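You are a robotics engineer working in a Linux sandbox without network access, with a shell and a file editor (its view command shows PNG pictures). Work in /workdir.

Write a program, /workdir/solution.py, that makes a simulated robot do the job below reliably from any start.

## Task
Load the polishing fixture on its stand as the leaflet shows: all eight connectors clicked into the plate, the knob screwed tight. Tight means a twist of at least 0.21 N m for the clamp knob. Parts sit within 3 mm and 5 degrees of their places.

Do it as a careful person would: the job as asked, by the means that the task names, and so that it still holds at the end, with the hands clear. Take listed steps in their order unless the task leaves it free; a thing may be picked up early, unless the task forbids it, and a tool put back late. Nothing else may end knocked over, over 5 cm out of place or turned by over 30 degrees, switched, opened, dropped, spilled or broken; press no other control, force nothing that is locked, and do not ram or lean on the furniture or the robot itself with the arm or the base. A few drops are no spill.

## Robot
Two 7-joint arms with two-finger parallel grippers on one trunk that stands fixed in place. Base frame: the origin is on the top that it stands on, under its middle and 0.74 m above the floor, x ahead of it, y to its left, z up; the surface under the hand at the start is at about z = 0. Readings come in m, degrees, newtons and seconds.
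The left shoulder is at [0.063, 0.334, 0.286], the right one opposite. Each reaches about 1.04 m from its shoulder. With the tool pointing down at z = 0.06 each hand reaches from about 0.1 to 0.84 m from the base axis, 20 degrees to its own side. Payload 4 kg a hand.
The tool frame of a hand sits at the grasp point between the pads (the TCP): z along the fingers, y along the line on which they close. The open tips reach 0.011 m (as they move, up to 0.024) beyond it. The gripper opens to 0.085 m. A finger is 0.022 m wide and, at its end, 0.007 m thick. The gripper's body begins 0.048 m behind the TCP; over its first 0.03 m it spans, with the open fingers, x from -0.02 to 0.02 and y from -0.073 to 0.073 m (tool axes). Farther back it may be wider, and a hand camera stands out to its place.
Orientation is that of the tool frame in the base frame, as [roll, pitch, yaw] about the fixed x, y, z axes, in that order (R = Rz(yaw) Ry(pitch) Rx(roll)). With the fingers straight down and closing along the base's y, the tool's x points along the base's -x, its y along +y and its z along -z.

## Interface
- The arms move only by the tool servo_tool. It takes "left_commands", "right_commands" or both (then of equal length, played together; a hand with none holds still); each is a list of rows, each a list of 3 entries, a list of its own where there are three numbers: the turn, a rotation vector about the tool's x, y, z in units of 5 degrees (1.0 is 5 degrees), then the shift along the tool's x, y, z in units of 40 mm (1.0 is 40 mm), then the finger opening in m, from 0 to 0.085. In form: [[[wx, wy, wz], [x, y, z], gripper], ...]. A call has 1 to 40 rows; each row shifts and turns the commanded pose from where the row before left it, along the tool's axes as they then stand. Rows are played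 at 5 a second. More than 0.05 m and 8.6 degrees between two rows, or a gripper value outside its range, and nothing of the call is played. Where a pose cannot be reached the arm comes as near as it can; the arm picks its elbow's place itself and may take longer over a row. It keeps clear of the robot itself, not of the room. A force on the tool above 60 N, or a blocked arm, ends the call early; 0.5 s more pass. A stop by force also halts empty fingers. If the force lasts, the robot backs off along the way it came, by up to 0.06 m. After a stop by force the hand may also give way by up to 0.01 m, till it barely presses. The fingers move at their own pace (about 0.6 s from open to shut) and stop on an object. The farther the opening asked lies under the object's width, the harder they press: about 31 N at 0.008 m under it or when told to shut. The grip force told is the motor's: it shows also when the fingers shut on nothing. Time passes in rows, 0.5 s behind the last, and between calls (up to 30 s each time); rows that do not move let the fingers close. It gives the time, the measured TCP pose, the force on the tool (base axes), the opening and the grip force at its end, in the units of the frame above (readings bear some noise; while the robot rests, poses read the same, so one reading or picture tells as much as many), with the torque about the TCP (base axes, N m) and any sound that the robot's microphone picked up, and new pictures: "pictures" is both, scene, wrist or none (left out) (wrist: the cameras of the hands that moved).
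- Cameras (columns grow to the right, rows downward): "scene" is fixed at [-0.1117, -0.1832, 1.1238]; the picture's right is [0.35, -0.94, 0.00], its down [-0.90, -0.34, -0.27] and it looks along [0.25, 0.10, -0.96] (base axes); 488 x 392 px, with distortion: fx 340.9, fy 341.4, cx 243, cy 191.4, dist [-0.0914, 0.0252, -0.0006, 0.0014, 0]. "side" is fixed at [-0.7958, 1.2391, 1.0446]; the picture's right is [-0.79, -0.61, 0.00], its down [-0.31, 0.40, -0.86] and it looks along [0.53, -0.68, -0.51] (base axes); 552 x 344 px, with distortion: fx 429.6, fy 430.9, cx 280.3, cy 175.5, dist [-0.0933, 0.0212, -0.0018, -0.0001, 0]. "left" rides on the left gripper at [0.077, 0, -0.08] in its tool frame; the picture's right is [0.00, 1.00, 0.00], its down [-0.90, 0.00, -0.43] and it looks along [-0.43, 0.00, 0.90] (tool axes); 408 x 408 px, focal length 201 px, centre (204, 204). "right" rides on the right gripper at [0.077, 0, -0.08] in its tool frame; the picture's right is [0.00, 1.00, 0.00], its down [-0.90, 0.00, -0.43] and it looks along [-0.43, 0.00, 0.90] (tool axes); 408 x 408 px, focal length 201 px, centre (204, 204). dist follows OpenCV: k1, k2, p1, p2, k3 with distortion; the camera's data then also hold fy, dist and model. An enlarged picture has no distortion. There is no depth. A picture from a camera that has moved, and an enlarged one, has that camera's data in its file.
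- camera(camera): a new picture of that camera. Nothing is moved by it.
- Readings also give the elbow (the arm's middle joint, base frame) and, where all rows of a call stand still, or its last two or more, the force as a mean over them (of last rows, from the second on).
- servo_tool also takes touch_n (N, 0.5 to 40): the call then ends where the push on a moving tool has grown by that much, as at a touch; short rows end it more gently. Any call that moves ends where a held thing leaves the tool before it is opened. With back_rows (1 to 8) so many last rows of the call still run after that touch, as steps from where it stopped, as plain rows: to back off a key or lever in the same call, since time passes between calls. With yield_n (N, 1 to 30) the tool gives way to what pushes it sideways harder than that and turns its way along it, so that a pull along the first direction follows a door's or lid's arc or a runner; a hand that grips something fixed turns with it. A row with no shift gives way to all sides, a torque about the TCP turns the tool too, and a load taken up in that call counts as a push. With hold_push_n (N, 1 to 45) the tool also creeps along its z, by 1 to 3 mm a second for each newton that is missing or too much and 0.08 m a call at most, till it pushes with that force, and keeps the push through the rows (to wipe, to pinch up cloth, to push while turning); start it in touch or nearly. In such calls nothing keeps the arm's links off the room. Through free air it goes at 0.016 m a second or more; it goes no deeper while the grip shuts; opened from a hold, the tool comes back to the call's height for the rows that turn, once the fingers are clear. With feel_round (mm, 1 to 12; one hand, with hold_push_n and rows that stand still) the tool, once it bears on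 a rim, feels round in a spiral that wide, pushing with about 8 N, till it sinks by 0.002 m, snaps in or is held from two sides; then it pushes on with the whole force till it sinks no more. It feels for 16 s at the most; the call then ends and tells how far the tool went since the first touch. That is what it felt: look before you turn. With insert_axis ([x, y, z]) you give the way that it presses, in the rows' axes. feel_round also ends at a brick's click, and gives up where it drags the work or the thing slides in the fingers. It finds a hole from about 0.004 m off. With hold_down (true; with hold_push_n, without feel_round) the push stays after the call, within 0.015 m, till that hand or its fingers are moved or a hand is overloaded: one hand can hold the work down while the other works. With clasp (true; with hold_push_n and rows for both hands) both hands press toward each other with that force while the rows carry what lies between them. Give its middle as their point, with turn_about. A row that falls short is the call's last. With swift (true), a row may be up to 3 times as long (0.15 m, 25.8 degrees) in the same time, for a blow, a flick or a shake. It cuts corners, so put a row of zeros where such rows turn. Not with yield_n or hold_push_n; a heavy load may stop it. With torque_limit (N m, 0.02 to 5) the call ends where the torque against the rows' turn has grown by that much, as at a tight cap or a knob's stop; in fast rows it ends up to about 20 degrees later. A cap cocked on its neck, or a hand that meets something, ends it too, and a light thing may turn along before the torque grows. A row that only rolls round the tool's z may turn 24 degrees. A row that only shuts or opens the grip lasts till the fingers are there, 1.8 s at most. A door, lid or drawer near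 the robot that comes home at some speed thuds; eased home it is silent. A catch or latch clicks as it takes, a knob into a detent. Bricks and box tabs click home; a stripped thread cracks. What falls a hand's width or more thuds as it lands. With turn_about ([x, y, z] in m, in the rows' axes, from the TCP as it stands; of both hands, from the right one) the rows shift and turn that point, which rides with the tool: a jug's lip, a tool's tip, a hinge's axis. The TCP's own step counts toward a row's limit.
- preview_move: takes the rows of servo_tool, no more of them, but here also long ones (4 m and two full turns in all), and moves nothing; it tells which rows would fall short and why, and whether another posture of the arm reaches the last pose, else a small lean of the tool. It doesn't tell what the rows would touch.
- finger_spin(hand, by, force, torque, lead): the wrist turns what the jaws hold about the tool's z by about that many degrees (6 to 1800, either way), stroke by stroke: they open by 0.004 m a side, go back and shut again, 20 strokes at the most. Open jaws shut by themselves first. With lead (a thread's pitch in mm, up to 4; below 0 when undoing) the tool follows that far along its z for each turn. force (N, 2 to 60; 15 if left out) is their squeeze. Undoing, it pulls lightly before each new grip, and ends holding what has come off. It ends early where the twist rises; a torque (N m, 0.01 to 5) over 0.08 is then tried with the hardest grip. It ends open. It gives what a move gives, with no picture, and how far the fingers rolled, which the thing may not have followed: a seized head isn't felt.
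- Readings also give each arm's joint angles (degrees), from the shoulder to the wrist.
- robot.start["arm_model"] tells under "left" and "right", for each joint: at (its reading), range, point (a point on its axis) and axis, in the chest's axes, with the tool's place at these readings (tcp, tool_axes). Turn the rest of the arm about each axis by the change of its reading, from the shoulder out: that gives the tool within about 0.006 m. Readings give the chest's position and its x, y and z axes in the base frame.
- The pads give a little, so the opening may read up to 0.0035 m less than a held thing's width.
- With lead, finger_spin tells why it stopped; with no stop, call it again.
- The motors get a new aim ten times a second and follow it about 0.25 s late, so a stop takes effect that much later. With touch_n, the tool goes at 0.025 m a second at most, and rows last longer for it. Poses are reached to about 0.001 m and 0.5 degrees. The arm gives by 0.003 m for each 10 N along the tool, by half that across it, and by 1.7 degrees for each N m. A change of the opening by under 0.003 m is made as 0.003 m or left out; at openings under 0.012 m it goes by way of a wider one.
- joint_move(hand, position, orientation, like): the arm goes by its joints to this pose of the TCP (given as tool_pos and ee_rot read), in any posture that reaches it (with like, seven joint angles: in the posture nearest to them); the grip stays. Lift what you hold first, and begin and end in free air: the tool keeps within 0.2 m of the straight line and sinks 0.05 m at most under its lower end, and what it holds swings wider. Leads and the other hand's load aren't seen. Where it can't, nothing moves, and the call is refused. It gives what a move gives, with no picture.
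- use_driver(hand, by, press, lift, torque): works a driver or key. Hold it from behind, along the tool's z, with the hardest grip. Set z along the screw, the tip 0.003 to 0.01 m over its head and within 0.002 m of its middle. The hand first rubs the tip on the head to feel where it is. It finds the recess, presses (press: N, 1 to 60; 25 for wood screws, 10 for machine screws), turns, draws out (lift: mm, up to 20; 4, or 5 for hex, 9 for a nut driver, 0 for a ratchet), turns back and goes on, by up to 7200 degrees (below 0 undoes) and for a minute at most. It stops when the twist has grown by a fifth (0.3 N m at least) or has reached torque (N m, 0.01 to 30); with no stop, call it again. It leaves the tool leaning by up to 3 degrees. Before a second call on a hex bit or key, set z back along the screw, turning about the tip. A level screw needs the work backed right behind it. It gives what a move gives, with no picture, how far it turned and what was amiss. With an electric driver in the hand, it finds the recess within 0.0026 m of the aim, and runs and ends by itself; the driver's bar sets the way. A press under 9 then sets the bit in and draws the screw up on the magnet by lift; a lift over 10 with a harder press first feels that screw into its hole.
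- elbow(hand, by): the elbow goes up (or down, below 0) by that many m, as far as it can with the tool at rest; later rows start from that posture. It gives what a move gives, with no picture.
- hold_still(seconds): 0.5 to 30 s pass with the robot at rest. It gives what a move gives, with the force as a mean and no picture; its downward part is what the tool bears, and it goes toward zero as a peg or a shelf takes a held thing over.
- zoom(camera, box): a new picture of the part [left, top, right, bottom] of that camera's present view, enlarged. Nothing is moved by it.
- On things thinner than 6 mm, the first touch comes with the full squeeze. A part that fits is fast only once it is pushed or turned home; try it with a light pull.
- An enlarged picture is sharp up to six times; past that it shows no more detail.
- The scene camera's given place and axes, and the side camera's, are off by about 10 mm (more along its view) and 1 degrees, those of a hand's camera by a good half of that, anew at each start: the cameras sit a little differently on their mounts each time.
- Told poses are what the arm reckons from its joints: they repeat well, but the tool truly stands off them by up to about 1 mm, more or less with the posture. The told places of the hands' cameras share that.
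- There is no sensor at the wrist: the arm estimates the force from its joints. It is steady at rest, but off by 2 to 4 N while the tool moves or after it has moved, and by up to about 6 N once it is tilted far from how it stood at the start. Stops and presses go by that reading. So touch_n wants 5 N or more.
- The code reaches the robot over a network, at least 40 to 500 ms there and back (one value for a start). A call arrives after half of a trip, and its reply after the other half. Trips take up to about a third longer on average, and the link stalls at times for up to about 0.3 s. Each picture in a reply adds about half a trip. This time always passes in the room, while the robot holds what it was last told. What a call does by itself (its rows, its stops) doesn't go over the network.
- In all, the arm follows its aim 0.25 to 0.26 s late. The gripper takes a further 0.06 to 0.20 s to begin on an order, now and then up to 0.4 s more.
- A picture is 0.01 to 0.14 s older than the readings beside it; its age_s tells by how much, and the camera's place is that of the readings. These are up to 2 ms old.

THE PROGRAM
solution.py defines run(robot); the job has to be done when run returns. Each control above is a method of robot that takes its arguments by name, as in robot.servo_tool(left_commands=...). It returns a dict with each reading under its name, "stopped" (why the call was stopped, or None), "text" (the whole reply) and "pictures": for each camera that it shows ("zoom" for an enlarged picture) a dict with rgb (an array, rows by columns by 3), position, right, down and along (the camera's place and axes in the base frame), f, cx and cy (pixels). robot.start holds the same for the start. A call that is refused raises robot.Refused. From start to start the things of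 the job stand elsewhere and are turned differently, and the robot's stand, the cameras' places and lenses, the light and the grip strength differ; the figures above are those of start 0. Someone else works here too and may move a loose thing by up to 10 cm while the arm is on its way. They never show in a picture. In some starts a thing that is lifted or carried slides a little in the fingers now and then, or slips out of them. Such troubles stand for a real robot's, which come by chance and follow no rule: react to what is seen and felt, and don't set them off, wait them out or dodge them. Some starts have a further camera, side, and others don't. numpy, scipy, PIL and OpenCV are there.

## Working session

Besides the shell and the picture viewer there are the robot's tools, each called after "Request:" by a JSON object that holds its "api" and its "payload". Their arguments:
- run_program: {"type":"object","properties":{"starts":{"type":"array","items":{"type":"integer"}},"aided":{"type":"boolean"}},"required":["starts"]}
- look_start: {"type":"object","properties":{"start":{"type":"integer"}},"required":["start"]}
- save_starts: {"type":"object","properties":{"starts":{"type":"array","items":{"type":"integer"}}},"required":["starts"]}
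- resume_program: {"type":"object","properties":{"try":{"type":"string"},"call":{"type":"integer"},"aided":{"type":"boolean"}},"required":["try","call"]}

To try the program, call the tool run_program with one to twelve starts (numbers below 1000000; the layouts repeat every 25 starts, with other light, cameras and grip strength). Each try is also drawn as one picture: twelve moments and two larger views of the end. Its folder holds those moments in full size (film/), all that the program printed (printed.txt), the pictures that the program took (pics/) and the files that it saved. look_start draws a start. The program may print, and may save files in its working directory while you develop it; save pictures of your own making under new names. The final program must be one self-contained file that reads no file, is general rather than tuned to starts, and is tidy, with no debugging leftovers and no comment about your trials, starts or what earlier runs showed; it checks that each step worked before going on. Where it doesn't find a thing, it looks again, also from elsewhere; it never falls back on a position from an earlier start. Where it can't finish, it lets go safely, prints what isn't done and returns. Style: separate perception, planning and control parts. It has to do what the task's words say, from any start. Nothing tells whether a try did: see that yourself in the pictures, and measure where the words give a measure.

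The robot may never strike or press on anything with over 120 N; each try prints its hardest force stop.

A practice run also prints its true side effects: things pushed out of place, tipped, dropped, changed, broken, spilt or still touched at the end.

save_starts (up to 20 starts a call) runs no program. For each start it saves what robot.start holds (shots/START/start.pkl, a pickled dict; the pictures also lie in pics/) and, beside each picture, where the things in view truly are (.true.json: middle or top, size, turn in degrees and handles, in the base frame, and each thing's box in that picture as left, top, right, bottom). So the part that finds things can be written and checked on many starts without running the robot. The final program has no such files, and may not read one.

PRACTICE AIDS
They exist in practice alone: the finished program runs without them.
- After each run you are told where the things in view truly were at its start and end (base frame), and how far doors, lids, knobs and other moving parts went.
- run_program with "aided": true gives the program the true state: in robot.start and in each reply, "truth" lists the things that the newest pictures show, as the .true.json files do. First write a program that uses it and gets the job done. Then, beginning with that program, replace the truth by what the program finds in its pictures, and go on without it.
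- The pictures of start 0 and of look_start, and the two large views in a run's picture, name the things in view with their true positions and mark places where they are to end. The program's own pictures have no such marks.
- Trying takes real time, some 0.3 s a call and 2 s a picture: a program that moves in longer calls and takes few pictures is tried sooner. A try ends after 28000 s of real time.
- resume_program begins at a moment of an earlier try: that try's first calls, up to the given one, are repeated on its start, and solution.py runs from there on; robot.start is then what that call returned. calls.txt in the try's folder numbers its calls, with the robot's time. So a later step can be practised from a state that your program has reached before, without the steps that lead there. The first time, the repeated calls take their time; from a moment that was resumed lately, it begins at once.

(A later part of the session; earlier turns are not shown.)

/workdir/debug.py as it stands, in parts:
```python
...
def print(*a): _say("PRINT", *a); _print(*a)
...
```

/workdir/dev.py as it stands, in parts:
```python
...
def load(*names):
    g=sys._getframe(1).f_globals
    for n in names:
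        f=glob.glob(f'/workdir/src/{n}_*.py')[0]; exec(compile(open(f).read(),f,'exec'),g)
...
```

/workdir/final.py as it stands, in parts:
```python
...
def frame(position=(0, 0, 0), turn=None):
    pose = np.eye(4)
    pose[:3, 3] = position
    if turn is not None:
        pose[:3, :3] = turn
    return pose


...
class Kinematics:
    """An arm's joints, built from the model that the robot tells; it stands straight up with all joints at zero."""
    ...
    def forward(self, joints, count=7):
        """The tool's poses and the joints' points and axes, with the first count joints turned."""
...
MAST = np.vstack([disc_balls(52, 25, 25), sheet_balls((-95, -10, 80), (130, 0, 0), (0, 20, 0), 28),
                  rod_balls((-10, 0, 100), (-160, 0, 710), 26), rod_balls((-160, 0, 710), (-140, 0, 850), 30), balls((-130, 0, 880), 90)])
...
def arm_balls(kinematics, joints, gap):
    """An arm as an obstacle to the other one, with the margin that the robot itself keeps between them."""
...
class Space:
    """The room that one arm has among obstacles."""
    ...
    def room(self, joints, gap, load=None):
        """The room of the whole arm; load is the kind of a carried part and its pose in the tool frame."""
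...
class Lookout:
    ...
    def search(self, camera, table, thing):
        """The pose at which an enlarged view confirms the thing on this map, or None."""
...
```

```bash
cd /workdir; cat > m41.py <<'E'
import re,glob,pickle,numpy as np
from final import *
np.set_printoptions(precision=0,suppress=True,linewidth=220)
rows=[]
for d in sorted(glob.glob('runs/029_*')+glob.glob('runs/030_*')):
    n=int(d.split('start')[1])%25
    st=pickle.load(open(f'shots/{n}/start.pkl','rb'))
    chest=frame(st["chest position"],np.transpose(st["chest axes"]))
    K={s[0]:Kinematics(st["arm_model"][s],chest) for s in('left','right')}
    q={s[0]:np.array(st[s+'_joint angles'],float) for s in('left','right')}; fresh={'l':True,'r':True}; last=None;gap={'l':85,'r':85}
    for l in open(d+'/debug.txt'):
        m=re.search(r'joint ([lr]) .* g([\d.]+) .*q\[(.*?)\]',l)
        if m:
            s=m[1];n_=np.array(m[3].split(),float);gap[s]=float(m[2])
            if fresh[s]: rows.append((d,s,q[s],n_,True,K[s],gap[s],K['l' if s=='r' else 'r'],q['l' if s=='r' else 'r']))
            q[s]=n_;fresh[s]=True;last=s
        elif 'REFUSED' in l:
            m=re.findall(r'\[(.*?)\]',l); like=np.array(m[1].split(),float); p=np.array(m[2].split(),float)
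            s=min('lr',key=lambda s:np.linalg.norm(K[s].forward(like[None])[0][0][:3,3]*1e3-p))
            rows.append((d,s,q[s],like,False,K[s],gap[s],K['l' if s=='r' else 'r'],q['l' if s=='r' else 'r']))
out=[]
for d,s,a,b,ok,k,g,ko,qo in rows:
    if a[5]*b[5]<0:
        J=np.linspace(a,b,41);T=k.forward(J)[0];tr=T[:,:3,3]
        stray=np.linalg.norm(tr-np.linspace(tr[0],tr[-1],41),axis=1).max()
        sink=tr[[0,-1],2].min()-tr[:,2].min()
        sp=Space(k,np.vstack([MAST,arm_balls(ko,qo,.085)]))
        out.append((ok,d[-9:],s,a,b,np.abs(b-a).max(),stray*1e3,sink*1e3,tr[:,2].min()*1e3,sp.room(J,g*1e-3).min()*1e3,g))
print(len(rows),len(out),sum(not o[0] for o in out),sum(not r[4] for r in rows))
for o in sorted(out,key=lambda o:(o[0],abs(o[3][5])))[:75]: print(int(o[0]),*o[1:5],np.array(o[5:]))
E
python3 m41.py
```

```text
1218 53 23 32
0 30_start4 l [ 74.  24.   4. 110. -89.  12. 110.] [  69.   11.  -20.  123. -155.  -49.   75.] [ 66.  77.   0. 185.  30.   9.]
0 30_start4 l [ 74.  24.   4. 110. -89.  12. 110.] [  86.   10.    0.  123. -160.  -48.   80.] [ 71.  82.   0. 186.  30.   9.]
0 30_start4 l [ 74.  24.   4. 110. -89.  12. 110.] [  48.   15.  -45.  122. -148.  -53.   67.] [ 65.  72.   0. 185.  30.   9.]
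0 30_start4 l [ 74.  24.   4. 110. -89.  12. 110.] [  32.   24.  -70.  122. -137.  -61.   53.] [ 74.  64.   8. 178.  30.   9.]
0 30_start4 l [ 74.  24.   4. 110. -89.  12. 110.] [  56.   31.  -57.  113. -111.  -58.   58.] [ 70.  39.   7. 191.  30.   9.]
0 30_start4 l [ 74.  24.   4. 110. -89.  12. 110.] [ 104.    5.   20.  129. -162.  -46.   83.] [ 73.  83.   0. 188.  30.   9.]
0 30_start0 l [131. -17. -10. 114. -74.  15.   1.] [ 137.   -6.  -24.  131. -147.  -56.   15.] [ 73. 110.   0. 252.  16.   9.]
0 9_start31 r [ 25.  13. -38. 122. -55.  19. 112.] [  63.   18.  -20.  114. -153.  -51.   80.] [ 98. 132.   0. 183.  30.   9.]
0 9_start31 r [ 25.  13. -38. 122. -55.  19. 112.] [  44.   22.  -45.  113. -142.  -56.   69.] [ 87. 129.   0. 191.  30.   9.]
0 9_start31 r [ 25.  13. -38. 122. -55.  19. 112.] [  78.   16.    0.  114. -160.  -48.   88.] [105. 132.   0. 190.  30.   9.]
0 9_start27 l [ 57.  52.  -6.  60. -19.  24.  65.] [ 65.  59. -24.  44. -75. -40.  56.] [ 64. 105.   0. 218.  30.   9.]
0 9_start27 l [ 57.  52.  -6.  60. -19.  24.  65.] [ 67.  57. -13.  44. -85. -38.  58.] [ 66. 103.   0. 218.  30.   9.]
0 9_start27 l [ 57.  52.  -6.  60. -19.  24.  65.] [ 64.  61. -38.  43. -62. -43.  54.] [ 67. 111.   0. 218.  27.   9.]
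0 9_start19 r [ 87.  17.  36. 121. 112. -25. -38.] [ 62.  17. -20. 114.  27.  50. -98.] [ 85. 124.   0. 189.  30.   9.]
0 9_start19 r [ 87.  17.  36. 121. 112. -25. -38.] [  40.   17.  -45.  120.   35.   51. -105.] [ 81. 108.   0. 185.  30.   9.]
0 9_start19 r [ 87.  17.  36. 121. 112. -25. -38.] [ 78.  16.   0. 115.  20.  47. -90.] [ 92. 129.   0. 185.  30.   9.]
0 9_start19 r [ 87.  17.  36. 121. 112. -25. -38.] [ 95.  16.  20. 116.  13.  46. -83.] [ 99. 136.   0. 185.  30.   9.]
0 9_start19 r [ 87.  17.  36. 121. 112. -25. -38.] [  25.   27.  -70.  119.   47.   61. -119.] [106.  99.  16. 172.  30.   9.]
0 9_start19 r [ 87.  17.  36. 121. 112. -25. -38.] [114.  19.  45. 116.   1.  45. -70.] [111. 146.   0. 186.  30.   9.]
0 9_start17 r [ 65.  29.  -4. 112. -62.  29. 122.] [  71.   18.  -20.  113. -153.  -53.   73.] [ 91. 147.   0. 160.  17.   9.]
0 9_start17 r [ 65.  29.  -4. 112. -62.  29. 122.] [  55.   22.  -26.  113. -103.  -20.   92.] [ 49.  47.   0. 160.  24.   9.]
0 9_start17 r [ 65.  29.  -4. 112. -62.  29. 122.] [  87.   17.    0.  113. -161.  -51.   81.] [ 99. 153.   0. 160.  18.   9.]
0 30_start1 l [70. 55. -2. 51.  6. 44. 85.] [ 74.  56.   0.  76. -69. -27.  52.] [ 75. 118.   0. 164.  30.   8.]
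1 9_start18 l [ 63.  40. -18.  75. -48.  12.  10.] [ 62.  46. -31.  67. -98. -34.   1.] [ 50.  60.   0. 330.  30.  17.]
1 30_start0 r [ 44.  20. -26. 110. -72.  13.  20.] [  45.   12.  -48.  131. -142.  -51.   54.] [ 70.  81.   0. 174.  30.  17.]
1 30_start4 r [ 47.  38. -27. 100. -98.  13.  74.] [  36.   24.  -69.  121. -158.  -67.  -20.] [ 94.  82.  20. 168.  30.  17.]
1 9_start30 r [ -6.  10. -22. 112. -73.  14. -22.] [ -38.   16.  -40.  112. -124.  -37.  -24.] [ 51.  85.   0. 268.  30.  17.]
1 9_start27 r [-53.   7. -18. 102. -50.  16. -17.] [-55.  22. -37. 110. -96. -33. -32.] [ 49.  53.   0. 285.  30.  17.]
1 9_start30 r [-102.   36.  -82.  120.  -67.  -17.  -56.] [-121.   10.  -66.  130.   -2.   56.  -44.] [ 73.  91.   0. 187.  30.  17.]
1 0_start10 l [-14.  11. -16.  84. -49.  18.  -8.] [ 24.  30. -29.  75. -98. -29. -11.] [ 49.  74.   0. 482.  30.  85.]
1 9_start18 l [  53.   44.  -32.   69. -100.  -21.  -28.] [ 64.  47. -17.  56. -55.  24. -51.] [ 45.  55.   0. 360.  20.  17.]
1 30_start4 r [ 58.  43. -25.  74. -95. -21. -52.] [ 65.  43.  -3.  67. -39.  43. -94.] [ 64.  89.   0. 260.  30.  17.]
1 0_start10 r [ -55.   29.   -8.  101. -113.  -22.   21.] [-55.  34.  14.  92. -29.  64.  14.] [ 86. 148.   0. 161.  30.  17.]
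1 30_start0 r [ 68.  44. -16.  69. -75. -24.  95.] [85. 25. 28. 78. -9. 49. 65.] [ 73. 127.   0. 344.  30.  17.]
1 0_start10 r [-27.  21.  14. 119. -58.  26. -72.] [ -54.   18.  -14.  124. -104.  -21.  -28.] [ 47.  55.   0. 173.  30.  17.]
1 0_start14 r [ 16.  28.  10. 122. -19. -26.  11.] [ 7. 42. -0. 67.  0. 71. 83.] [ 97.  71.  30. 157.  30.  17.]
1 0_start14 l [ 64.  39.   1. 110. -32. -26.  19.] [68. 38.  1. 87. 10. 22. 47.] [ 48.  48.   0. 165.  30.   8.]
1 30_start5 r [-15.  12. -26.  95. -63.  28. -49.] [ -24.   12.  -50.   98. -109.  -24.  -46.] [ 52.  56.   0. 481.  30.  17.]
1 30_start0 l [  14.   20.  -38.  102. -118.  -29.    2.] [-19.   5. -17.  98. -60.  21.   2.] [ 58.  84.   0. 327.  30.  17.]
1 0_start14 r [ 29.  12.  27. 124.  25.  30.  46.] [ 14.  28.   0. 131. -19. -32.   8.] [ 62.  58.  13. 162.  30.   8.]
1 9_start30 r [-39. -14. -45. 126. -51.  35. -51.] [ -82.   12.  -70.  128. -103.  -13.  -70.] [ 52.  84.   0. 270.  30.  17.]
1 9_start27 r [  21.   12.  -33.  120. -128.  -37.   32.] [ -8.   0.  -7. 108. -66.  16.  17.] [ 62.  86.   0. 236.  30.  17.]
1 30_start4 l [ 79.  36.  -1. 125. -12. -39.   6.] [ 62.  33. -10.  92. -33.  29. -64.] [ 70.  46.  14. 149.  30.   8.]
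1 30_start1 l [ 75.  43.   0. 109. -43. -40.  20.] [ 74.  45.   2.  80. -20.  18. -13.] [ 58.  36.   2. 158.  30.  17.]
1 9_start30 r [ -68.   12.  -85.  138. -132.  -41.   25.] [-93.  15. -65. 133. -68.  12.  86.] [ 64.  60.   0. 177.  30.  17.]
1 9_start19 r [ 30.  29. -49. 106.  36.  42. -66.] [ 43.  26.  -2. 108.  99. -14. -38.] [ 63.  72.   0. 190.  30.  17.]
1 30_start1 l [70. 55. -2. 51.  6. 44. 85.] [ 75.  43.   0. 109. -43. -40.  20.] [ 84. 103.  12. 162.  30.   8.]
1 0_start14 l [ 60.  41.  -0.  75.   7.  44. -19.] [ 64.  39.   1. 110. -32. -26.  19.] [ 70.  68.  11. 154.  30.  17.]
1 9_start19 r [  34.   32.  -45.   85. -136.  -48.    5.] [ -9.  11. -20.  90. -68.  11.   2.] [ 68. 131.   0. 286.  30.  17.]
1 30_start5 r [ -47.   26.  -60.  126. -126.  -50.   -1.] [-53.   3. -22. 106. -45.  28.   0.] [ 81. 131.   0. 150.  30.  17.]
1 30_start0 l [ 110.   10.  -44.  141. -174.   52.  111.] [  53.  -24.  -98.  120. -156.  -62.   40.] [114.  86.  20. 267.  30.  17.]
1 30_start4 l [64. 37. -2. 64. -8. 61. 26.] [ 79.  36.  -1. 125. -12. -39.   6.] [100.  64.   7. 156.  30.  17.]
1 0_start10 l [  76.   19.  -23.   96. -152.  -72.   72.] [ 50.  34.  -7.  54. -83.  26.  -1.] [ 98. 153.   0. 269.  30.  17.]
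```

```bash
cd /workdir; cat >> m41.py <<'E'
print('-----')
from scipy.spatial.transform import Slerp
out=[]
for d,s,a,b,ok,k,g,ko,qo in rows:
    loaded= 7<g<14 or 27<g<33 or 39<g<43 or 53<g<57
    J=np.linspace(a,b,41);T=k.forward(J)[0];tr=T[:,:3,3]
    R=Rotation.from_matrix(T[:,:3,:3]); S=Slerp([0,1],R[[0,-1]])(np.linspace(0,1,41))
    dev=np.degrees((R*S.inv()).magnitude()).max()
    tilt=np.degrees(np.arccos(-T[:,2,2]))
    up0=T[0,2,:3]; ch=np.degrees(np.arccos(np.clip(T[:,2,:3]@up0,-1,1)))
    up1=T[-1,2,:3]; ch1=np.degrees(np.arccos(np.clip(T[:,2,:3]@up1,-1,1)))
    stray=np.linalg.norm(tr-np.linspace(tr[0],tr[-1],41),axis=1).max()
    out.append((ok,loaded,d[-9:],s,np.array([a[5],b[5],dev,tilt[0],tilt.max(),tilt[-1],ch.max(),ch[-1],np.minimum(ch,ch1).max(),stray*1e3,g])))
print('q6a q6b dev tilt0 tiltmax tilt1 chmax chend minch stray gap')
for o in out:
    if not o[0]: print(o)
print()
L=[o for o in out if o[0] and o[1]]
print(len(L))
for key in (2,6,8):
    for o in sorted(L,key=lambda o:-o[4][key])[:9]: print(o)
    print()
E
python3 m41.py | sed -n '/-----/,$p'
```

```text
-----
q6a q6b dev tilt0 tiltmax tilt1 chmax chend minch stray gap
(False, True, '9_start17', 'r', array([ 29., -53.,  13.,  36.,  43.,  15.,  22.,  22.,  18., 147.,   9.]))
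(False, True, '9_start17', 'r', array([ 29., -20.,   3.,  36.,  44.,  42.,  15.,  15.,   9.,  47.,   9.]))
(False, True, '9_start17', 'r', array([ 29., -51.,  14.,  36.,  43.,  15.,  22.,  22.,  17., 153.,   9.]))
(False, True, '9_start18', 'l', array([-68., -60.,   0.,   1.,  14.,  14.,  14.,  14.,   7.,   6.,   8.]))
(False, True, '9_start18', 'l', array([-68., -71.,   3.,   1.,  15.,  15.,  15.,  15.,   7.,   4.,   8.]))
(False, False, '9_start18', 'l', array([69., 82.,  1., 21., 21.,  0., 21., 21., 10.,  6., 17.]))
(False, False, '9_start18', 'l', array([69., 83.,  1., 21., 21.,  0., 21., 21., 10., 10., 17.]))
(False, False, '9_start18', 'l', array([69., 83.,  1., 21., 21.,  0., 21., 21., 10.,  9., 17.]))
(False, False, '9_start18', 'l', array([78., 87.,  1.,  7.,  7.,  0.,  7.,  7.,  4.,  6., 17.]))
(False, True, '9_start19', 'r', array([-25.,  50.,  14.,  36.,  45.,  15.,  34.,  32.,  29., 124.,   9.]))
(False, True, '9_start19', 'r', array([-25.,  51.,  12.,  36.,  43.,  15.,  34.,  31.,  27., 108.,   9.]))
(False, True, '9_start19', 'r', array([-25.,  47.,  15.,  36.,  46.,  15.,  33.,  31.,  29., 129.,   9.]))
(False, True, '9_start19', 'r', array([-25.,  46.,  15.,  36.,  47.,  15.,  32.,  31.,  28., 136.,   9.]))
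(False, True, '9_start19', 'r', array([-25.,  61.,  10.,  36.,  40.,  15.,  34.,  32.,  25.,  99.,   9.]))
(False, True, '9_start19', 'r', array([-25.,  45.,  16.,  36.,  48.,  15.,  31.,  31.,  27., 146.,   9.]))
(False, True, '9_start27', 'l', array([ 24., -40.,  11.,  47.,  83.,  79.,  65.,  65.,  37., 105.,   9.]))
(False, True, '9_start27', 'l', array([ 24., -38.,  11.,  47.,  82.,  78.,  63.,  63.,  36., 103.,   9.]))
(False, True, '9_start27', 'l', array([ 24., -43.,  12.,  47.,  86.,  82.,  69.,  69.,  39., 111.,   9.]))
(False, True, '9_start31', 'r', array([ 19., -51.,  13.,  43.,  49.,  15.,  30.,  30.,  24., 132.,   9.]))
(False, True, '9_start31', 'r', array([ 19., -56.,  14.,  43.,  49.,  15.,  31.,  31.,  26., 129.,   9.]))
(False, True, '9_start31', 'r', array([ 19., -48.,  12.,  43.,  48.,  15.,  31.,  31.,  23., 132.,   9.]))
(False, True, '30_start0', 'l', array([ 15., -56.,  15.,  78.,  78.,  29.,  49.,  49.,  29., 110.,   9.]))
(False, True, '30_start1', 'l', array([ 44., -27.,  13.,  30.,  62.,  62.,  67.,  67.,  36., 118.,   8.]))
(False, False, '30_start1', 'l', array([ 44.,  16.,   5.,  98., 148., 148.,  50.,  50.,  25.,  61.,  17.]))
(False, True, '30_start4', 'l', array([ 12., -49.,   8.,  47.,  47.,  15.,  32.,  32.,  21.,  77.,   9.]))
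(False, True, '30_start4', 'l', array([ 12., -48.,   8.,  47.,  47.,  15.,  32.,  32.,  20.,  82.,   9.]))
(False, True, '30_start4', 'l', array([ 12., -53.,   9.,  47.,  47.,  15.,  32.,  32.,  22.,  72.,   9.]))
(False, True, '30_start4', 'l', array([ 12., -61.,  10.,  47.,  47.,  14.,  33.,  33.,  22.,  64.,   9.]))
(False, True, '30_start4', 'l', array([ 12., -58.,   4.,  47.,  47.,  30.,  22.,  22.,  12.,  39.,   9.]))
(False, True, '30_start4', 'l', array([ 12.,  48.,  31.,  47.,  47.,  15.,  49.,  32.,  26., 117.,   9.]))
(False, True, '30_start4', 'l', array([ 12., -46.,   8.,  47.,  47.,  15.,  32.,  32.,  19.,  83.,   9.]))
(False, True, '30_start4', 'l', array([ 12.,  50.,  34.,  47.,  47.,  15.,  52.,  32.,  28., 127.,   9.]))

310
(True, True, '9_start18', 'l', array([ 96.,  55., 179.,  16.,  16.,  16.,   9.,   2.,   9.,  48.,   9.]))
(True, True, '9_start31', 'r', array([19., 48., 27., 43., 43., 15., 44., 31., 21., 68.,  9.]))
(True, True, '9_start27', 'l', array([24., 84., 21., 47., 47.,  4., 50., 46., 30., 68.,  9.]))
(True, True, '0_start10', 'r', array([81., 85., 20., 39., 62., 62., 74., 74., 42., 37.,  8.]))
(True, True, '0_start10', 'l', array([64., 67., 19., 49., 49., 35., 75., 75., 41., 50.,  9.]))
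(True, True, '30_start0', 'l', array([84., 15., 16., 28., 78., 78., 62., 62., 32., 83.,  9.]))
(True, True, '9_start17', 'r', array([38., 51., 12., 23., 23., 15., 20., 14., 16., 30.,  9.]))
(True, True, '9_start34', 'l', array([91., 49., 12., 15., 15., 15., 10.,  1., 10., 24.,  9.]))
(True, True, '0_start10', 'r', array([86., 64., 12., 22., 52., 52., 55., 55., 29., 19.,  9.]))

(True, True, '30_start4', 'l', array([-39.,  29.,   3.,  58.,  58.,  37.,  83.,  83.,  44.,  46.,   8.]))
(True, True, '0_start10', 'r', array([80., 66.,  1., 52., 53., 52., 76., 76., 40., 14.,  9.]))
(True, True, '0_start10', 'l', array([64., 67., 19., 49., 49., 35., 75., 75., 41., 50.,  9.]))
(True, True, '0_start10', 'r', array([81., 85., 20., 39., 62., 62., 74., 74., 42., 37.,  8.]))
(True, True, '9_start19', 'r', array([-67., -88.,  11.,  85.,  85.,  15.,  73.,  73.,  37.,  75.,   9.]))
(True, True, '30_start1', 'l', array([ 44., -40.,   9.,  30.,  63.,  63.,  69.,  69.,  36., 103.,   8.]))
(True, True, '30_start0', 'r', array([ -94., -107.,    8.,   34.,   35.,   35.,   68.,   68.,   37.,   25.,    8.]))
(True, True, '30_start1', 'l', array([59., 74.,  4., 45., 45., 23., 67., 67., 33., 61.,  8.]))
(True, True, '0_start14', 'r', array([82., 96.,  8., 36., 62., 62., 66., 66., 34., 26.,  9.]))

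(True, True, '30_start4', 'l', array([-39.,  29.,   3.,  58.,  58.,  37.,  83.,  83.,  44.,  46.,   8.]))
(True, True, '0_start10', 'r', array([81., 85., 20., 39., 62., 62., 74., 74., 42., 37.,  8.]))
(True, True, '0_start10', 'l', array([64., 67., 19., 49., 49., 35., 75., 75., 41., 50.,  9.]))
(True, True, '0_start10', 'r', array([80., 66.,  1., 52., 53., 52., 76., 76., 40., 14.,  9.]))
(True, True, '30_start0', 'r', array([ -94., -107.,    8.,   34.,   35.,   35.,   68.,   68.,   37.,   25.,    8.]))
(True, True, '9_start19', 'r', array([-67., -88.,  11.,  85.,  85.,  15.,  73.,  73.,  37.,  75.,   9.]))
(True, True, '30_start1', 'l', array([ 44., -40.,   9.,  30.,  63.,  63.,  69.,  69.,  36., 103.,   8.]))
(True, True, '0_start14', 'r', array([82., 96.,  8., 36., 62., 62., 66., 66., 34., 26.,  9.]))
(True, True, '30_start1', 'l', array([59., 74.,  4., 45., 45., 23., 67., 67., 33., 61.,  8.]))
```

```bash
cd /workdir; for d in runs/02[0-9]_*; do n=$(grep -c . $d/printed.txt); s=$(grep -ho "the [a-z ]* \(slipped out\|has slid\)" $d/printed.txt | sort | uniq -c | tr -s ' \n' ' '); [ -n "$s" ] && echo $d $s; done; ls -d runs/02[0-9]_* | wc -l; cat p2.py; cat sm.py; cat p4.py
```

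```text
runs/024_start10 1 the boot guide slipped out
runs/024_start13 1 the boot guide slipped out 1 the clamp knob has slid 1 the polishing plate has slid
runs/024_start14 1 the polishing plate slipped out
runs/024_start15 1 the clamp knob has slid 1 the small ring weight has slid
runs/024_start4 1 the boot guide has slid 1 the polishing plate slipped out
runs/024_start8 1 the clamp knob has slid 1 the small ring weight has slid
runs/027_start25 2 the small ring weight has slid
runs/027_start26 2 the boot guide slipped out 1 the small ring weight slipped out
runs/029_start19 1 the small ring weight has slid
runs/029_start30 1 the connector slipped out
runs/029_start34 1 the large ring weight slipped out
runs/029_start39 1 the clamp knob has slid
runs/029_start41 1 the large ring weight has slid
44
from p1 import *
class A:
    def __init__(s,side,k,q): s.side,s.kinematics,s.joints,s.gap,s.shunned=side,k,np.array(q),.085,[]
    @property
    def pose(s): return s.kinematics.forward(s.joints[None])[0][0]
def at_bottom(arm,stance):
    q=arm.kinematics.postures((stance.target.pose@stance.grasp.pose)[None])[0]
    return q[np.nanargmin(np.abs(q-stance.joints).max(axis=1))]
def sim(s,verbose=True):
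    st,W,K=build(s); arms=[A(sd,K[sd],st[sd+'_joint angles']) for sd in K]; P=Planner(W,arms); busy=None; line=''; T=0; t00=time.time()
    S,PL=W.one(STAND),W.one(PLATE); out=[]; n=[0,0,0]; helps=[]
    def go(arm,q):
        nonlocal T
        t0=time.time(); p=P.path(arm,q)
        if p is None: arm.joints=q; return 'NOPATH'
        d=sum(travel_time(a,b)+.7 for a,b in zip([arm.joints]+p,p)); T+=d; arm.joints=q
        return f"{len(p)}:{d:.0f}"+(f"({time.time()-t0:.0f}s)" if time.time()-t0>1 else '')
    def move(things,seats):
        nonlocal busy
        while seats:
            t0=time.time(); t=P.next_transfer(things,seats,busy); dt=time.time()-t0
            if not t: out.append(f"{things[0].kind.name[:5]} NONE"); th=things.pop(); g=seats.pop(); th.put(g.pose,g.carrier); continue
            arm=t.arm; th=t.pick.target; r=''; seat=t.place.target; o=P.other(arm)
            if arm is not busy:
                r='park '+go(o,REST.copy())+' '; busy=arm; n[1]+=1
            arm.gap=GRIPS[th.kind].opening(); r+=go(arm,t.pick.joints); th.place,th.carrier=inverse(t.pick.grasp.pose),arm; arm.gap=GRIPS[th.kind].width(0)
            r+=' '+go(arm,t.place.joints); n[2]+=t.pick.grasp.tilt!=0
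            th.put(seat.pose,seat.carrier)
            if seat in seats: seats.remove(seat); things.remove(th)
            else: r+=f' STAGE {seat.pose[:2,3]}'; n[0]+=1
            out.append(f"{th.kind.name[:5]} {arm.side[0]} y{t.pick.grasp.yaw} t{t.pick.grasp.tilt} c{t.pick.cost:.0f}+{t.place.cost:.0f}={t.cost:.0f} [{dt:.1f}s] {r}")
    move([PL],[Thing(PLATE,upright(0,0,.03),S)])
    B=inverse(bench_frame(S.pose,W.one(LEAFLET).pose)); far=lambda t:-(B@t.pose)[1,3]
    socks=sorted([Thing(CONNECTOR,frame((sp+3*UP)*MM),PL) for sp in SOCKET_SPOTS],key=far)
    for H,gs in zip(sorted(W.all(HOLDER),key=far),(socks[:4],socks[4:])): move(W.on(H),gs)
    for k,z in((GUIDE,28),(LARGE_RING,56.5),(SMALL_RING,70.5),(KNOB,92)): move([W.one(k)],[Thing(k,upright(0,0,z*MM),PL)])
    print('==',s,S.pose[:2,3],'travel',round(T),'cpu',round(time.time()-t00),'stage/switch/tilted',n,'helps',*helps,*['\n  '+o for o in out if verbose or 'NOP' in o or 'NONE' in o],flush=True)
if __name__=='__main__':
    for s in eval(sys.argv[1]): sim(s,len(sys.argv)>2)
import sys,re
for s in sys.argv[2:]:
    print('==',s); last=None; on=False
    for l in open(f'runs/{sys.argv[1]}_start{s}/debug.txt'):
        if not re.search('DROP|TRUTH|silh|PICK conn|PLACE conn|PRINT',l): continue
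        n=l.split()[0][1:]; t=re.sub(r'\s+',' ',l.split(']',1)[1].strip()).replace('connector ','').replace('PRINT Setback: ','! ').replace('[ ','[')
        t=re.sub(r'(\d)\.\d+(?=[ \]])',r'\1',t) if not t.startswith(('TRUTH','silh')) else t
        if t.startswith('DROP'): on=True
        if on and t!=last and 'slipped out' not in t: print(n,t[:110])
        if t.startswith('PLACE') and 'STAGE' not in t: on=False
        last=t
from p2 import *
import collections
rng=np.random.default_rng(1)
tot=collections.Counter()
for s in eval(sys.argv[1]):
    st,W,K=build(s); arms=[A(sd,K[sd],REST) for sd in K]; P=Planner(W,arms); S,PL=W.one(STAND),W.one(PLATE)
    for a in arms: a.gap=.017
    PL.put(S.pose@upright(0,0,.03),S)
    B=inverse(bench_frame(S.pose,W.one(LEAFLET).pose)); far=lambda t:-(B@t.pose)[1,3]
    socks=sorted([Thing(CONNECTOR,frame((sp+3*UP)*MM),PL) for sp in SOCKET_SPOTS],key=far)
    cons=[c for H in sorted(W.all(HOLDER),key=far) for c in W.on(H)]
    out=''; T=[]
    for c,so in zip(cons,socks):
        a,b=c.pose[:2,3].copy(),so.pose[:2,3]
        for rep in range(1):
            for _ in range(200):
                p=a+rng.random()*(b-a)+rng.normal(0,.04,2); pose=upright(*p,0,rng.random()*360)@LYING
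                pts=apply(pose,[(0,y*MM,z*MM) for z in (0,14,28,42,55) for y in(-4.5,4.5)])
                if not any(t.kind.covers(apply(inverse(t.pose),q)) for t in W.things if t.kind is not CONNECTOR for q in pts) and np.hypot(*p)>.1 and min(np.hypot(p[0]-.063,p[1]+y) for y in(.334,-.334))>.1: break
            c.put(pose); t0=time.time(); t=P.righting(c,None); T.append(time.time()-t0)
            k='X' if not t else 'R' if lean_of(t.place.target.pose)<10 else 'm'
            if k=='X':
                if any(P.picks(arm,[c],FALLEN_GRASPS) for arm in arms): k='x'
            if k=='m':
                c.put(t.place.target.pose); t2=P.righting(c,None)
                if not t2 or lean_of(t2.place.target.pose)>10: k='?'
            tot[k]+=1; out+=k
            if t: tot[t.pick.grasp.tilt]+=1
        c.put(so.pose,PL)
    print(s,out,round(max(T),1),flush=True)
print(tot)
```

```bash
cd /workdir; grep -n -B7 "isn't seen in its place" runs/030_start*/debug.txt | grep -v "joint" | cut -c1-190 | sed 's/runs\/030_//; s/debug.txt//' | head -60; sed -n '/^def fit_on_table/,/^def /p' src/*.py | head -40
```

```text
start10/-97-[109 t126]   servo r  [306.3  58.5  28.1] F[-0.6  1.7 -0.4] g0.0   
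start10/-98-[110 t127]   servo r  [306.3  58.5  28.1] F[-0.7  1.6 -0.3] g16.8   
start10/-99-[111 t129]   servo r  [306.5  58.7 173.2] F[ 0.4  2.7 -0.6] g16.8   
start10/-100-[111 t129] PRINT Setback: the fingers didn't close on the connector.
start10/-101-[111 t129] PICK connector right y0 t62 c0 [289.71  41.67   4.  ]
start10/-103-[114 t131]   fit#60 connector [289.73  38.93   4.  ] d[ 0.02 -2.74  0.  ] y-46.6 s0.00/0.00
start10/:104:[114 t131] PRINT Setback: the connector isn't seen in its place.
--
start10/-344-[374 t487]   silh#144,138 mid[ 187.98 -143.21   27.11] lean166 dir96 s0.69/1.00
start10/-345-[374 t487]   silh#144,141 mid[ 189.18 -143.83   27.5 ] lean0 dir0 s0.00/0.00
start10/-346-[374 t487] PICK connector left y0 t-120 c0 [ 188.69 -149.88   53.78]
start10/-349-[378 t497]   fit#146 connector [ 188.69 -149.88   53.78] d[0. 0. 0.] y-83.9 s0.00/0.00
start10/:350:[378 t497] PRINT Setback: the connector isn't seen in its place.
--
start10/-393-[428 t564] PRINT Setback: the connector slipped out.
start10/-396-[436 t570]   silh#173,170 mid[ 293.08 -298.74    4.93] lean89 dir-142 s0.98/1.00
start10/-397-[436 t570] PICK connector left y0 t-105 c0 [ 314.74 -281.8     4.57]
start10/-399-[439 t580]   fit#175 connector [ 313.79 -281.79    4.57] d[-0.95  0.01  0.  ] y38.6 s0.42/1.00
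start10/:400:[439 t580] PRINT Setback: the connector isn't seen in its place.
start10/-403-[447 t586]   silh#181,178 mid[ 293.51 -298.42    4.76] lean90 dir-142 s0.96/1.00
start10/-404-[447 t586] PICK connector left y0 t-105 c1 [ 315.09 -281.38    4.99]
start10/-406-[450 t594]   fit#183 connector [ 314.68 -282.31    4.99] d[-0.42 -0.93  0.  ] y-145.7 s0.39/1.00
start10/:407:[450 t594] PRINT Setback: the connector isn't seen in its place.
--
start10/-410-[458 t599]   silh#189,186 mid[ 293.74 -298.1     4.86] lean90 dir-142 s0.99/1.00
start10/-411-[458 t599] PICK connector left y0 t-105 c1 [ 315.31 -281.04    4.98]
start10/-413-[461 t609]   fit#191 connector [ 313.97 -281.52    4.98] d[-1.34 -0.48  0.  ] y-142.3 s0.51/1.00
start10/-414-[463 t611]   servo l  [ 301.4 -291.1   82.1] F[-0.9 -1.5  2.9] g16.8   
start10/-415-[464 t611]   fit#192 connector [ 314.14 -281.07    4.98] d[ 0.17  0.45 -0.  ] y-141.3 s0.43/1.00
start10/-416-[465 t612]   servo l  [ 301.  -291.5  172.9] F[-0.7  1.9  0.5] g16.8   
start10/:417:[465 t612] PRINT Setback: the connector isn't seen in its place.
--
start14/-19-[24 t24]   fit#21 polishing plate [114.4  -95.21   0.72] d[4.1  3.2  0.72] y20.1 s0.98/1.06
start14/-20-[26 t26]   servo l  [114.5 -94.6 127.7] F[-0.6 -1.1 -0.1] g35.6   
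start14/-21-[27 t26]   fit#22 polishing plate [117.14 -95.85   0.07] d[ 2.73 -0.64  0.07] y20.1 s0.16/1.01
start14/-22-[27 t26]   askew#22 polishing plate [116.98 -96.     0.98] y19.9 l[-1.75  1.  ] s0.16/1.01
start14/-23-[28 t28]   servo l  [114.3 -95.  211.8] F[ 2.   0.2 -0.3] g35.6   
start14/:24:[28 t28] PRINT Setback: the polishing plate isn't seen in its place.
--
start14/-102-[109 t128]   silh#52,43 mid[ 327.45 -303.75    5.39] lean88 dir-161 s0.74/0.75
start14/-103-[109 t128]   silh#52,46 mid[ 327.17 -303.68    5.  ] lean89 dir-161 s0.74/0.75
start14/-104-[109 t128]   silh#52,49 mid[ 327.18 -303.75    4.92] lean89 dir-161 s0.76/0.77
start14/-105-[109 t128] PICK connector right y0 t-120 c3 [ 353.21 -294.89    4.52]
start14/-107-[112 t135]   fit#54 connector [ 352.68 -295.5     4.52] d[-0.53 -0.61  0.  ] y18.7 s0.41/1.00
start14/:108:[112 t135] PRINT Setback: the connector isn't seen in its place.
start14/-111-[120 t140]   silh#60,57 mid[ 329.15 -301.78    7.91] lean91 dir-161 s0.96/1.00
start14/-112-[120 t140] PICK connector right y0 t-120 c1 [ 355.13 -292.78    8.34]
start14/-114-[123 t147]   fit#62 connector [ 353.9  -293.92    8.34] d[-1.23 -1.15  0.  ] y-161.1 s0.44/1.00
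start14/:115:[123 t147] PRINT Setback: the connector isn't seen in its place.
--
start14/-118-[131 t152]   silh#68,65 mid[ 325.85 -305.18    5.57] lean88 dir-162 s0.79/1.00
start14/-119-[131 t152] PICK connector right y0 t-85 c3 [ 352.03 -296.84    4.42]
start14/-121-[134 t159]   fit#70 connector [ 352.98 -295.31    4.42] d[ 0.95  1.53 -0.  ] y16.5 s0.49/1.00
start14/-122-[136 t162]   servo r  [ 350.2 -295.4   80. ] F[1.3 0.9 1.9] g16.9   
start14/-123-[137 t162]   fit#71 connector [ 353.16 -295.2     4.42] d[0.18 0.11 0.  ] y15.4 s0.44/1.00
start14/-124-[138 t163]   servo r  [ 350.5 -295.5  172.1] F[ 0.4  1.3 -0.3] g16.9   
start14/:125:[138 t163] PRINT Setback: the connector isn't seen in its place.
start14/-128-[146 t168]   silh#77,74 mid[ 328.6  -303.11    7.28] lean89 dir-161 s0.75/0.77
start14/-129-[146 t168] PICK connector right y0 t-120 c1 [ 354.61 -294.18    6.97]
start14/-131-[149 t175]   fit#79 connector [ 353.8  -294.49    6.97] d[-0.81 -0.31  0.  ] y18.7 s0.41/1.00
def fit_on_table(view, kind, pose, any_yaw=False):
    """Fit a part that stands upright within a few millimetres of the pose."""
    scale = view.pixels_per_mm(pose[:3, 3])
    starts = [pose @ upright(shift * MM, 0) for shift in (0, *kind.echoes)]
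    if any_yaw and kind.is_round and kind.period:
        starts = best_yaws(view, kind, pose)
    windows = np.maximum(np.array([5, 3, 1.5, 0.8, 0.5]) * scale, 2)
    spread = (4, 4, 0.7 * (kind.radius > 0.02), 0, 0, 4 if kind.period else 0)
    outline = kind.outline or connector_outline(view, pose)
    fits = [fit_outline([view], outline, start, spread, windows, tolerance=max(0.6, kind.rough * scale)) for start in starts]
    return max(fits, key=lambda fit: fit.score * fit.seen)


LEANING = [(lean, direction) for lean in (8, 16, 24) for direction in range(0, 360, 45)]
LEDGES = (0, 8, 16, 30, 42)


def askew_guesses(view, kind, near, reach, count=6):
```

```bash
cd /workdir; mkdir -p old/src_030 && cp src/*.py old/src_030/; cat ed.py m40.py; (python3 p2.py "range(20)" > v/p2_before.txt 2>&1; cat v/p2_before.txt)
```

```text
def sub(path, old, new, count=1):
    path='/workdir/'+path; s=open(path).read(); assert old in s, (path, old[:70]); open(path,'w').write(s.replace(old,new,count))
def between(path, start, end, new):
    path='/workdir/'+path; s=open(path).read(); i=s.index(start); j=s.index(end,i) if end else len(s); open(path,'w').write(s[:i]+new+s[j:])
from lv import *
L=log('029_start30')
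import re
txt=open('runs/029_start30/debug.txt').read()
W=[e for e in L if e['n']>52 and e['pic']['f']<205 and e['cam']!='scene']
print(len(W),[e['n'] for e in W][:30])
H=upright(.1646,-.3895,0,74.9); S=upright(.2555,-.2,.03,-92)
others=[H@frame((s+8*UP)*MM) for s in SLOT_SPOTS[1:]]+[S@frame((s+3*UP)*MM) for s in SOCKET_SPOTS]
def prep(e):
    v=view_of(e)
    for o in others: v.hide(apply(o,CONNECTOR.hull(4)))
    return v
near=upright(.177,-.47)
for e in W[:8]: print(e['n'],bluest_spot(prep(e),near,.18)/MM)
Z=[e for e in L if e['n']>52 and e['pic']['f']>600 and e['cam']!='scene']
print([(e['n'],round(e['pic']['f'])) for e in Z][:20])
for a,b in zip(Z[:14],Z[1:]):
    va,vb=prep(a),prep(b); t=time.time(); f=fit_silhouette([va,vb],np.array([.19,-.467,0]))
    print(a['n'],b['n'],'base',round(np.linalg.norm(va.eye-vb.eye)/MM),apply(f.pose,(0,0,.0275))/MM,'lean',round(lean_of(f.pose),1),'dir',round(np.degrees(np.arctan2(f.pose[1,2],f.pose[0,2])),1),round(f.score,2),round(f.seen,2),round(time.time()-t,2))
== 0 [ 0.25 -0.  ] travel 117 cpu 7 stage/switch/tilted [0, 4, 6] helps
== 1 [ 0.26 -0.  ] travel 115 cpu 8 stage/switch/tilted [0, 3, 4] helps
== 2 [ 0.25 -0.24] travel 168 cpu 10 stage/switch/tilted [1, 6, 7] helps
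== 3 [ 0.26 -0.  ] travel 101 cpu 7 stage/switch/tilted [0, 3, 5] helps
== 4 [0.21 0.05] travel 130 cpu 8 stage/switch/tilted [0, 3, 6] helps
== 5 [ 0.25 -0.2 ] travel 197 cpu 13 stage/switch/tilted [2, 8, 8] helps
== 6 [0.25 0.  ] travel 110 cpu 7 stage/switch/tilted [0, 4, 4] helps
== 7 [ 0.25 -0.2 ] travel 191 cpu 17 stage/switch/tilted [3, 8, 6] helps
== 8 [0.21 0.05] travel 119 cpu 6 stage/switch/tilted [0, 2, 4] helps
== 9 [ 0.25 -0.  ] travel 145 cpu 11 stage/switch/tilted [1, 4, 4] helps
== 10 [ 0.25 -0.1 ] travel 135 cpu 6 stage/switch/tilted [0, 5, 4] helps
== 11 [ 0.25 -0.  ] travel 103 cpu 6 stage/switch/tilted [0, 2, 4] helps
== 12 [ 0.25 -0.  ] travel 100 cpu 6 stage/switch/tilted [0, 2, 3] helps
== 13 [0.2 0.1] travel 105 cpu 7 stage/switch/tilted [0, 3, 1] helps
== 14 [ 0.25 -0.24] travel 159 cpu 12 stage/switch/tilted [2, 8, 3] helps
== 15 [0.25 0.  ] travel 128 cpu 7 stage/switch/tilted [0, 4, 6] helps
== 16 [ 0.25 -0.2 ] travel 162 cpu 10 stage/switch/tilted [2, 8, 7] helps
== 17 [0.2  0.05] travel 105 cpu 6 stage/switch/tilted [0, 2, 4] helps
== 18 [ 0.25 -0.1 ] travel 123 cpu 6 stage/switch/tilted [0, 3, 6] helps
== 19 [ 0.25 -0.  ] travel 113 cpu 7 stage/switch/tilted [0, 3, 5] helps
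```

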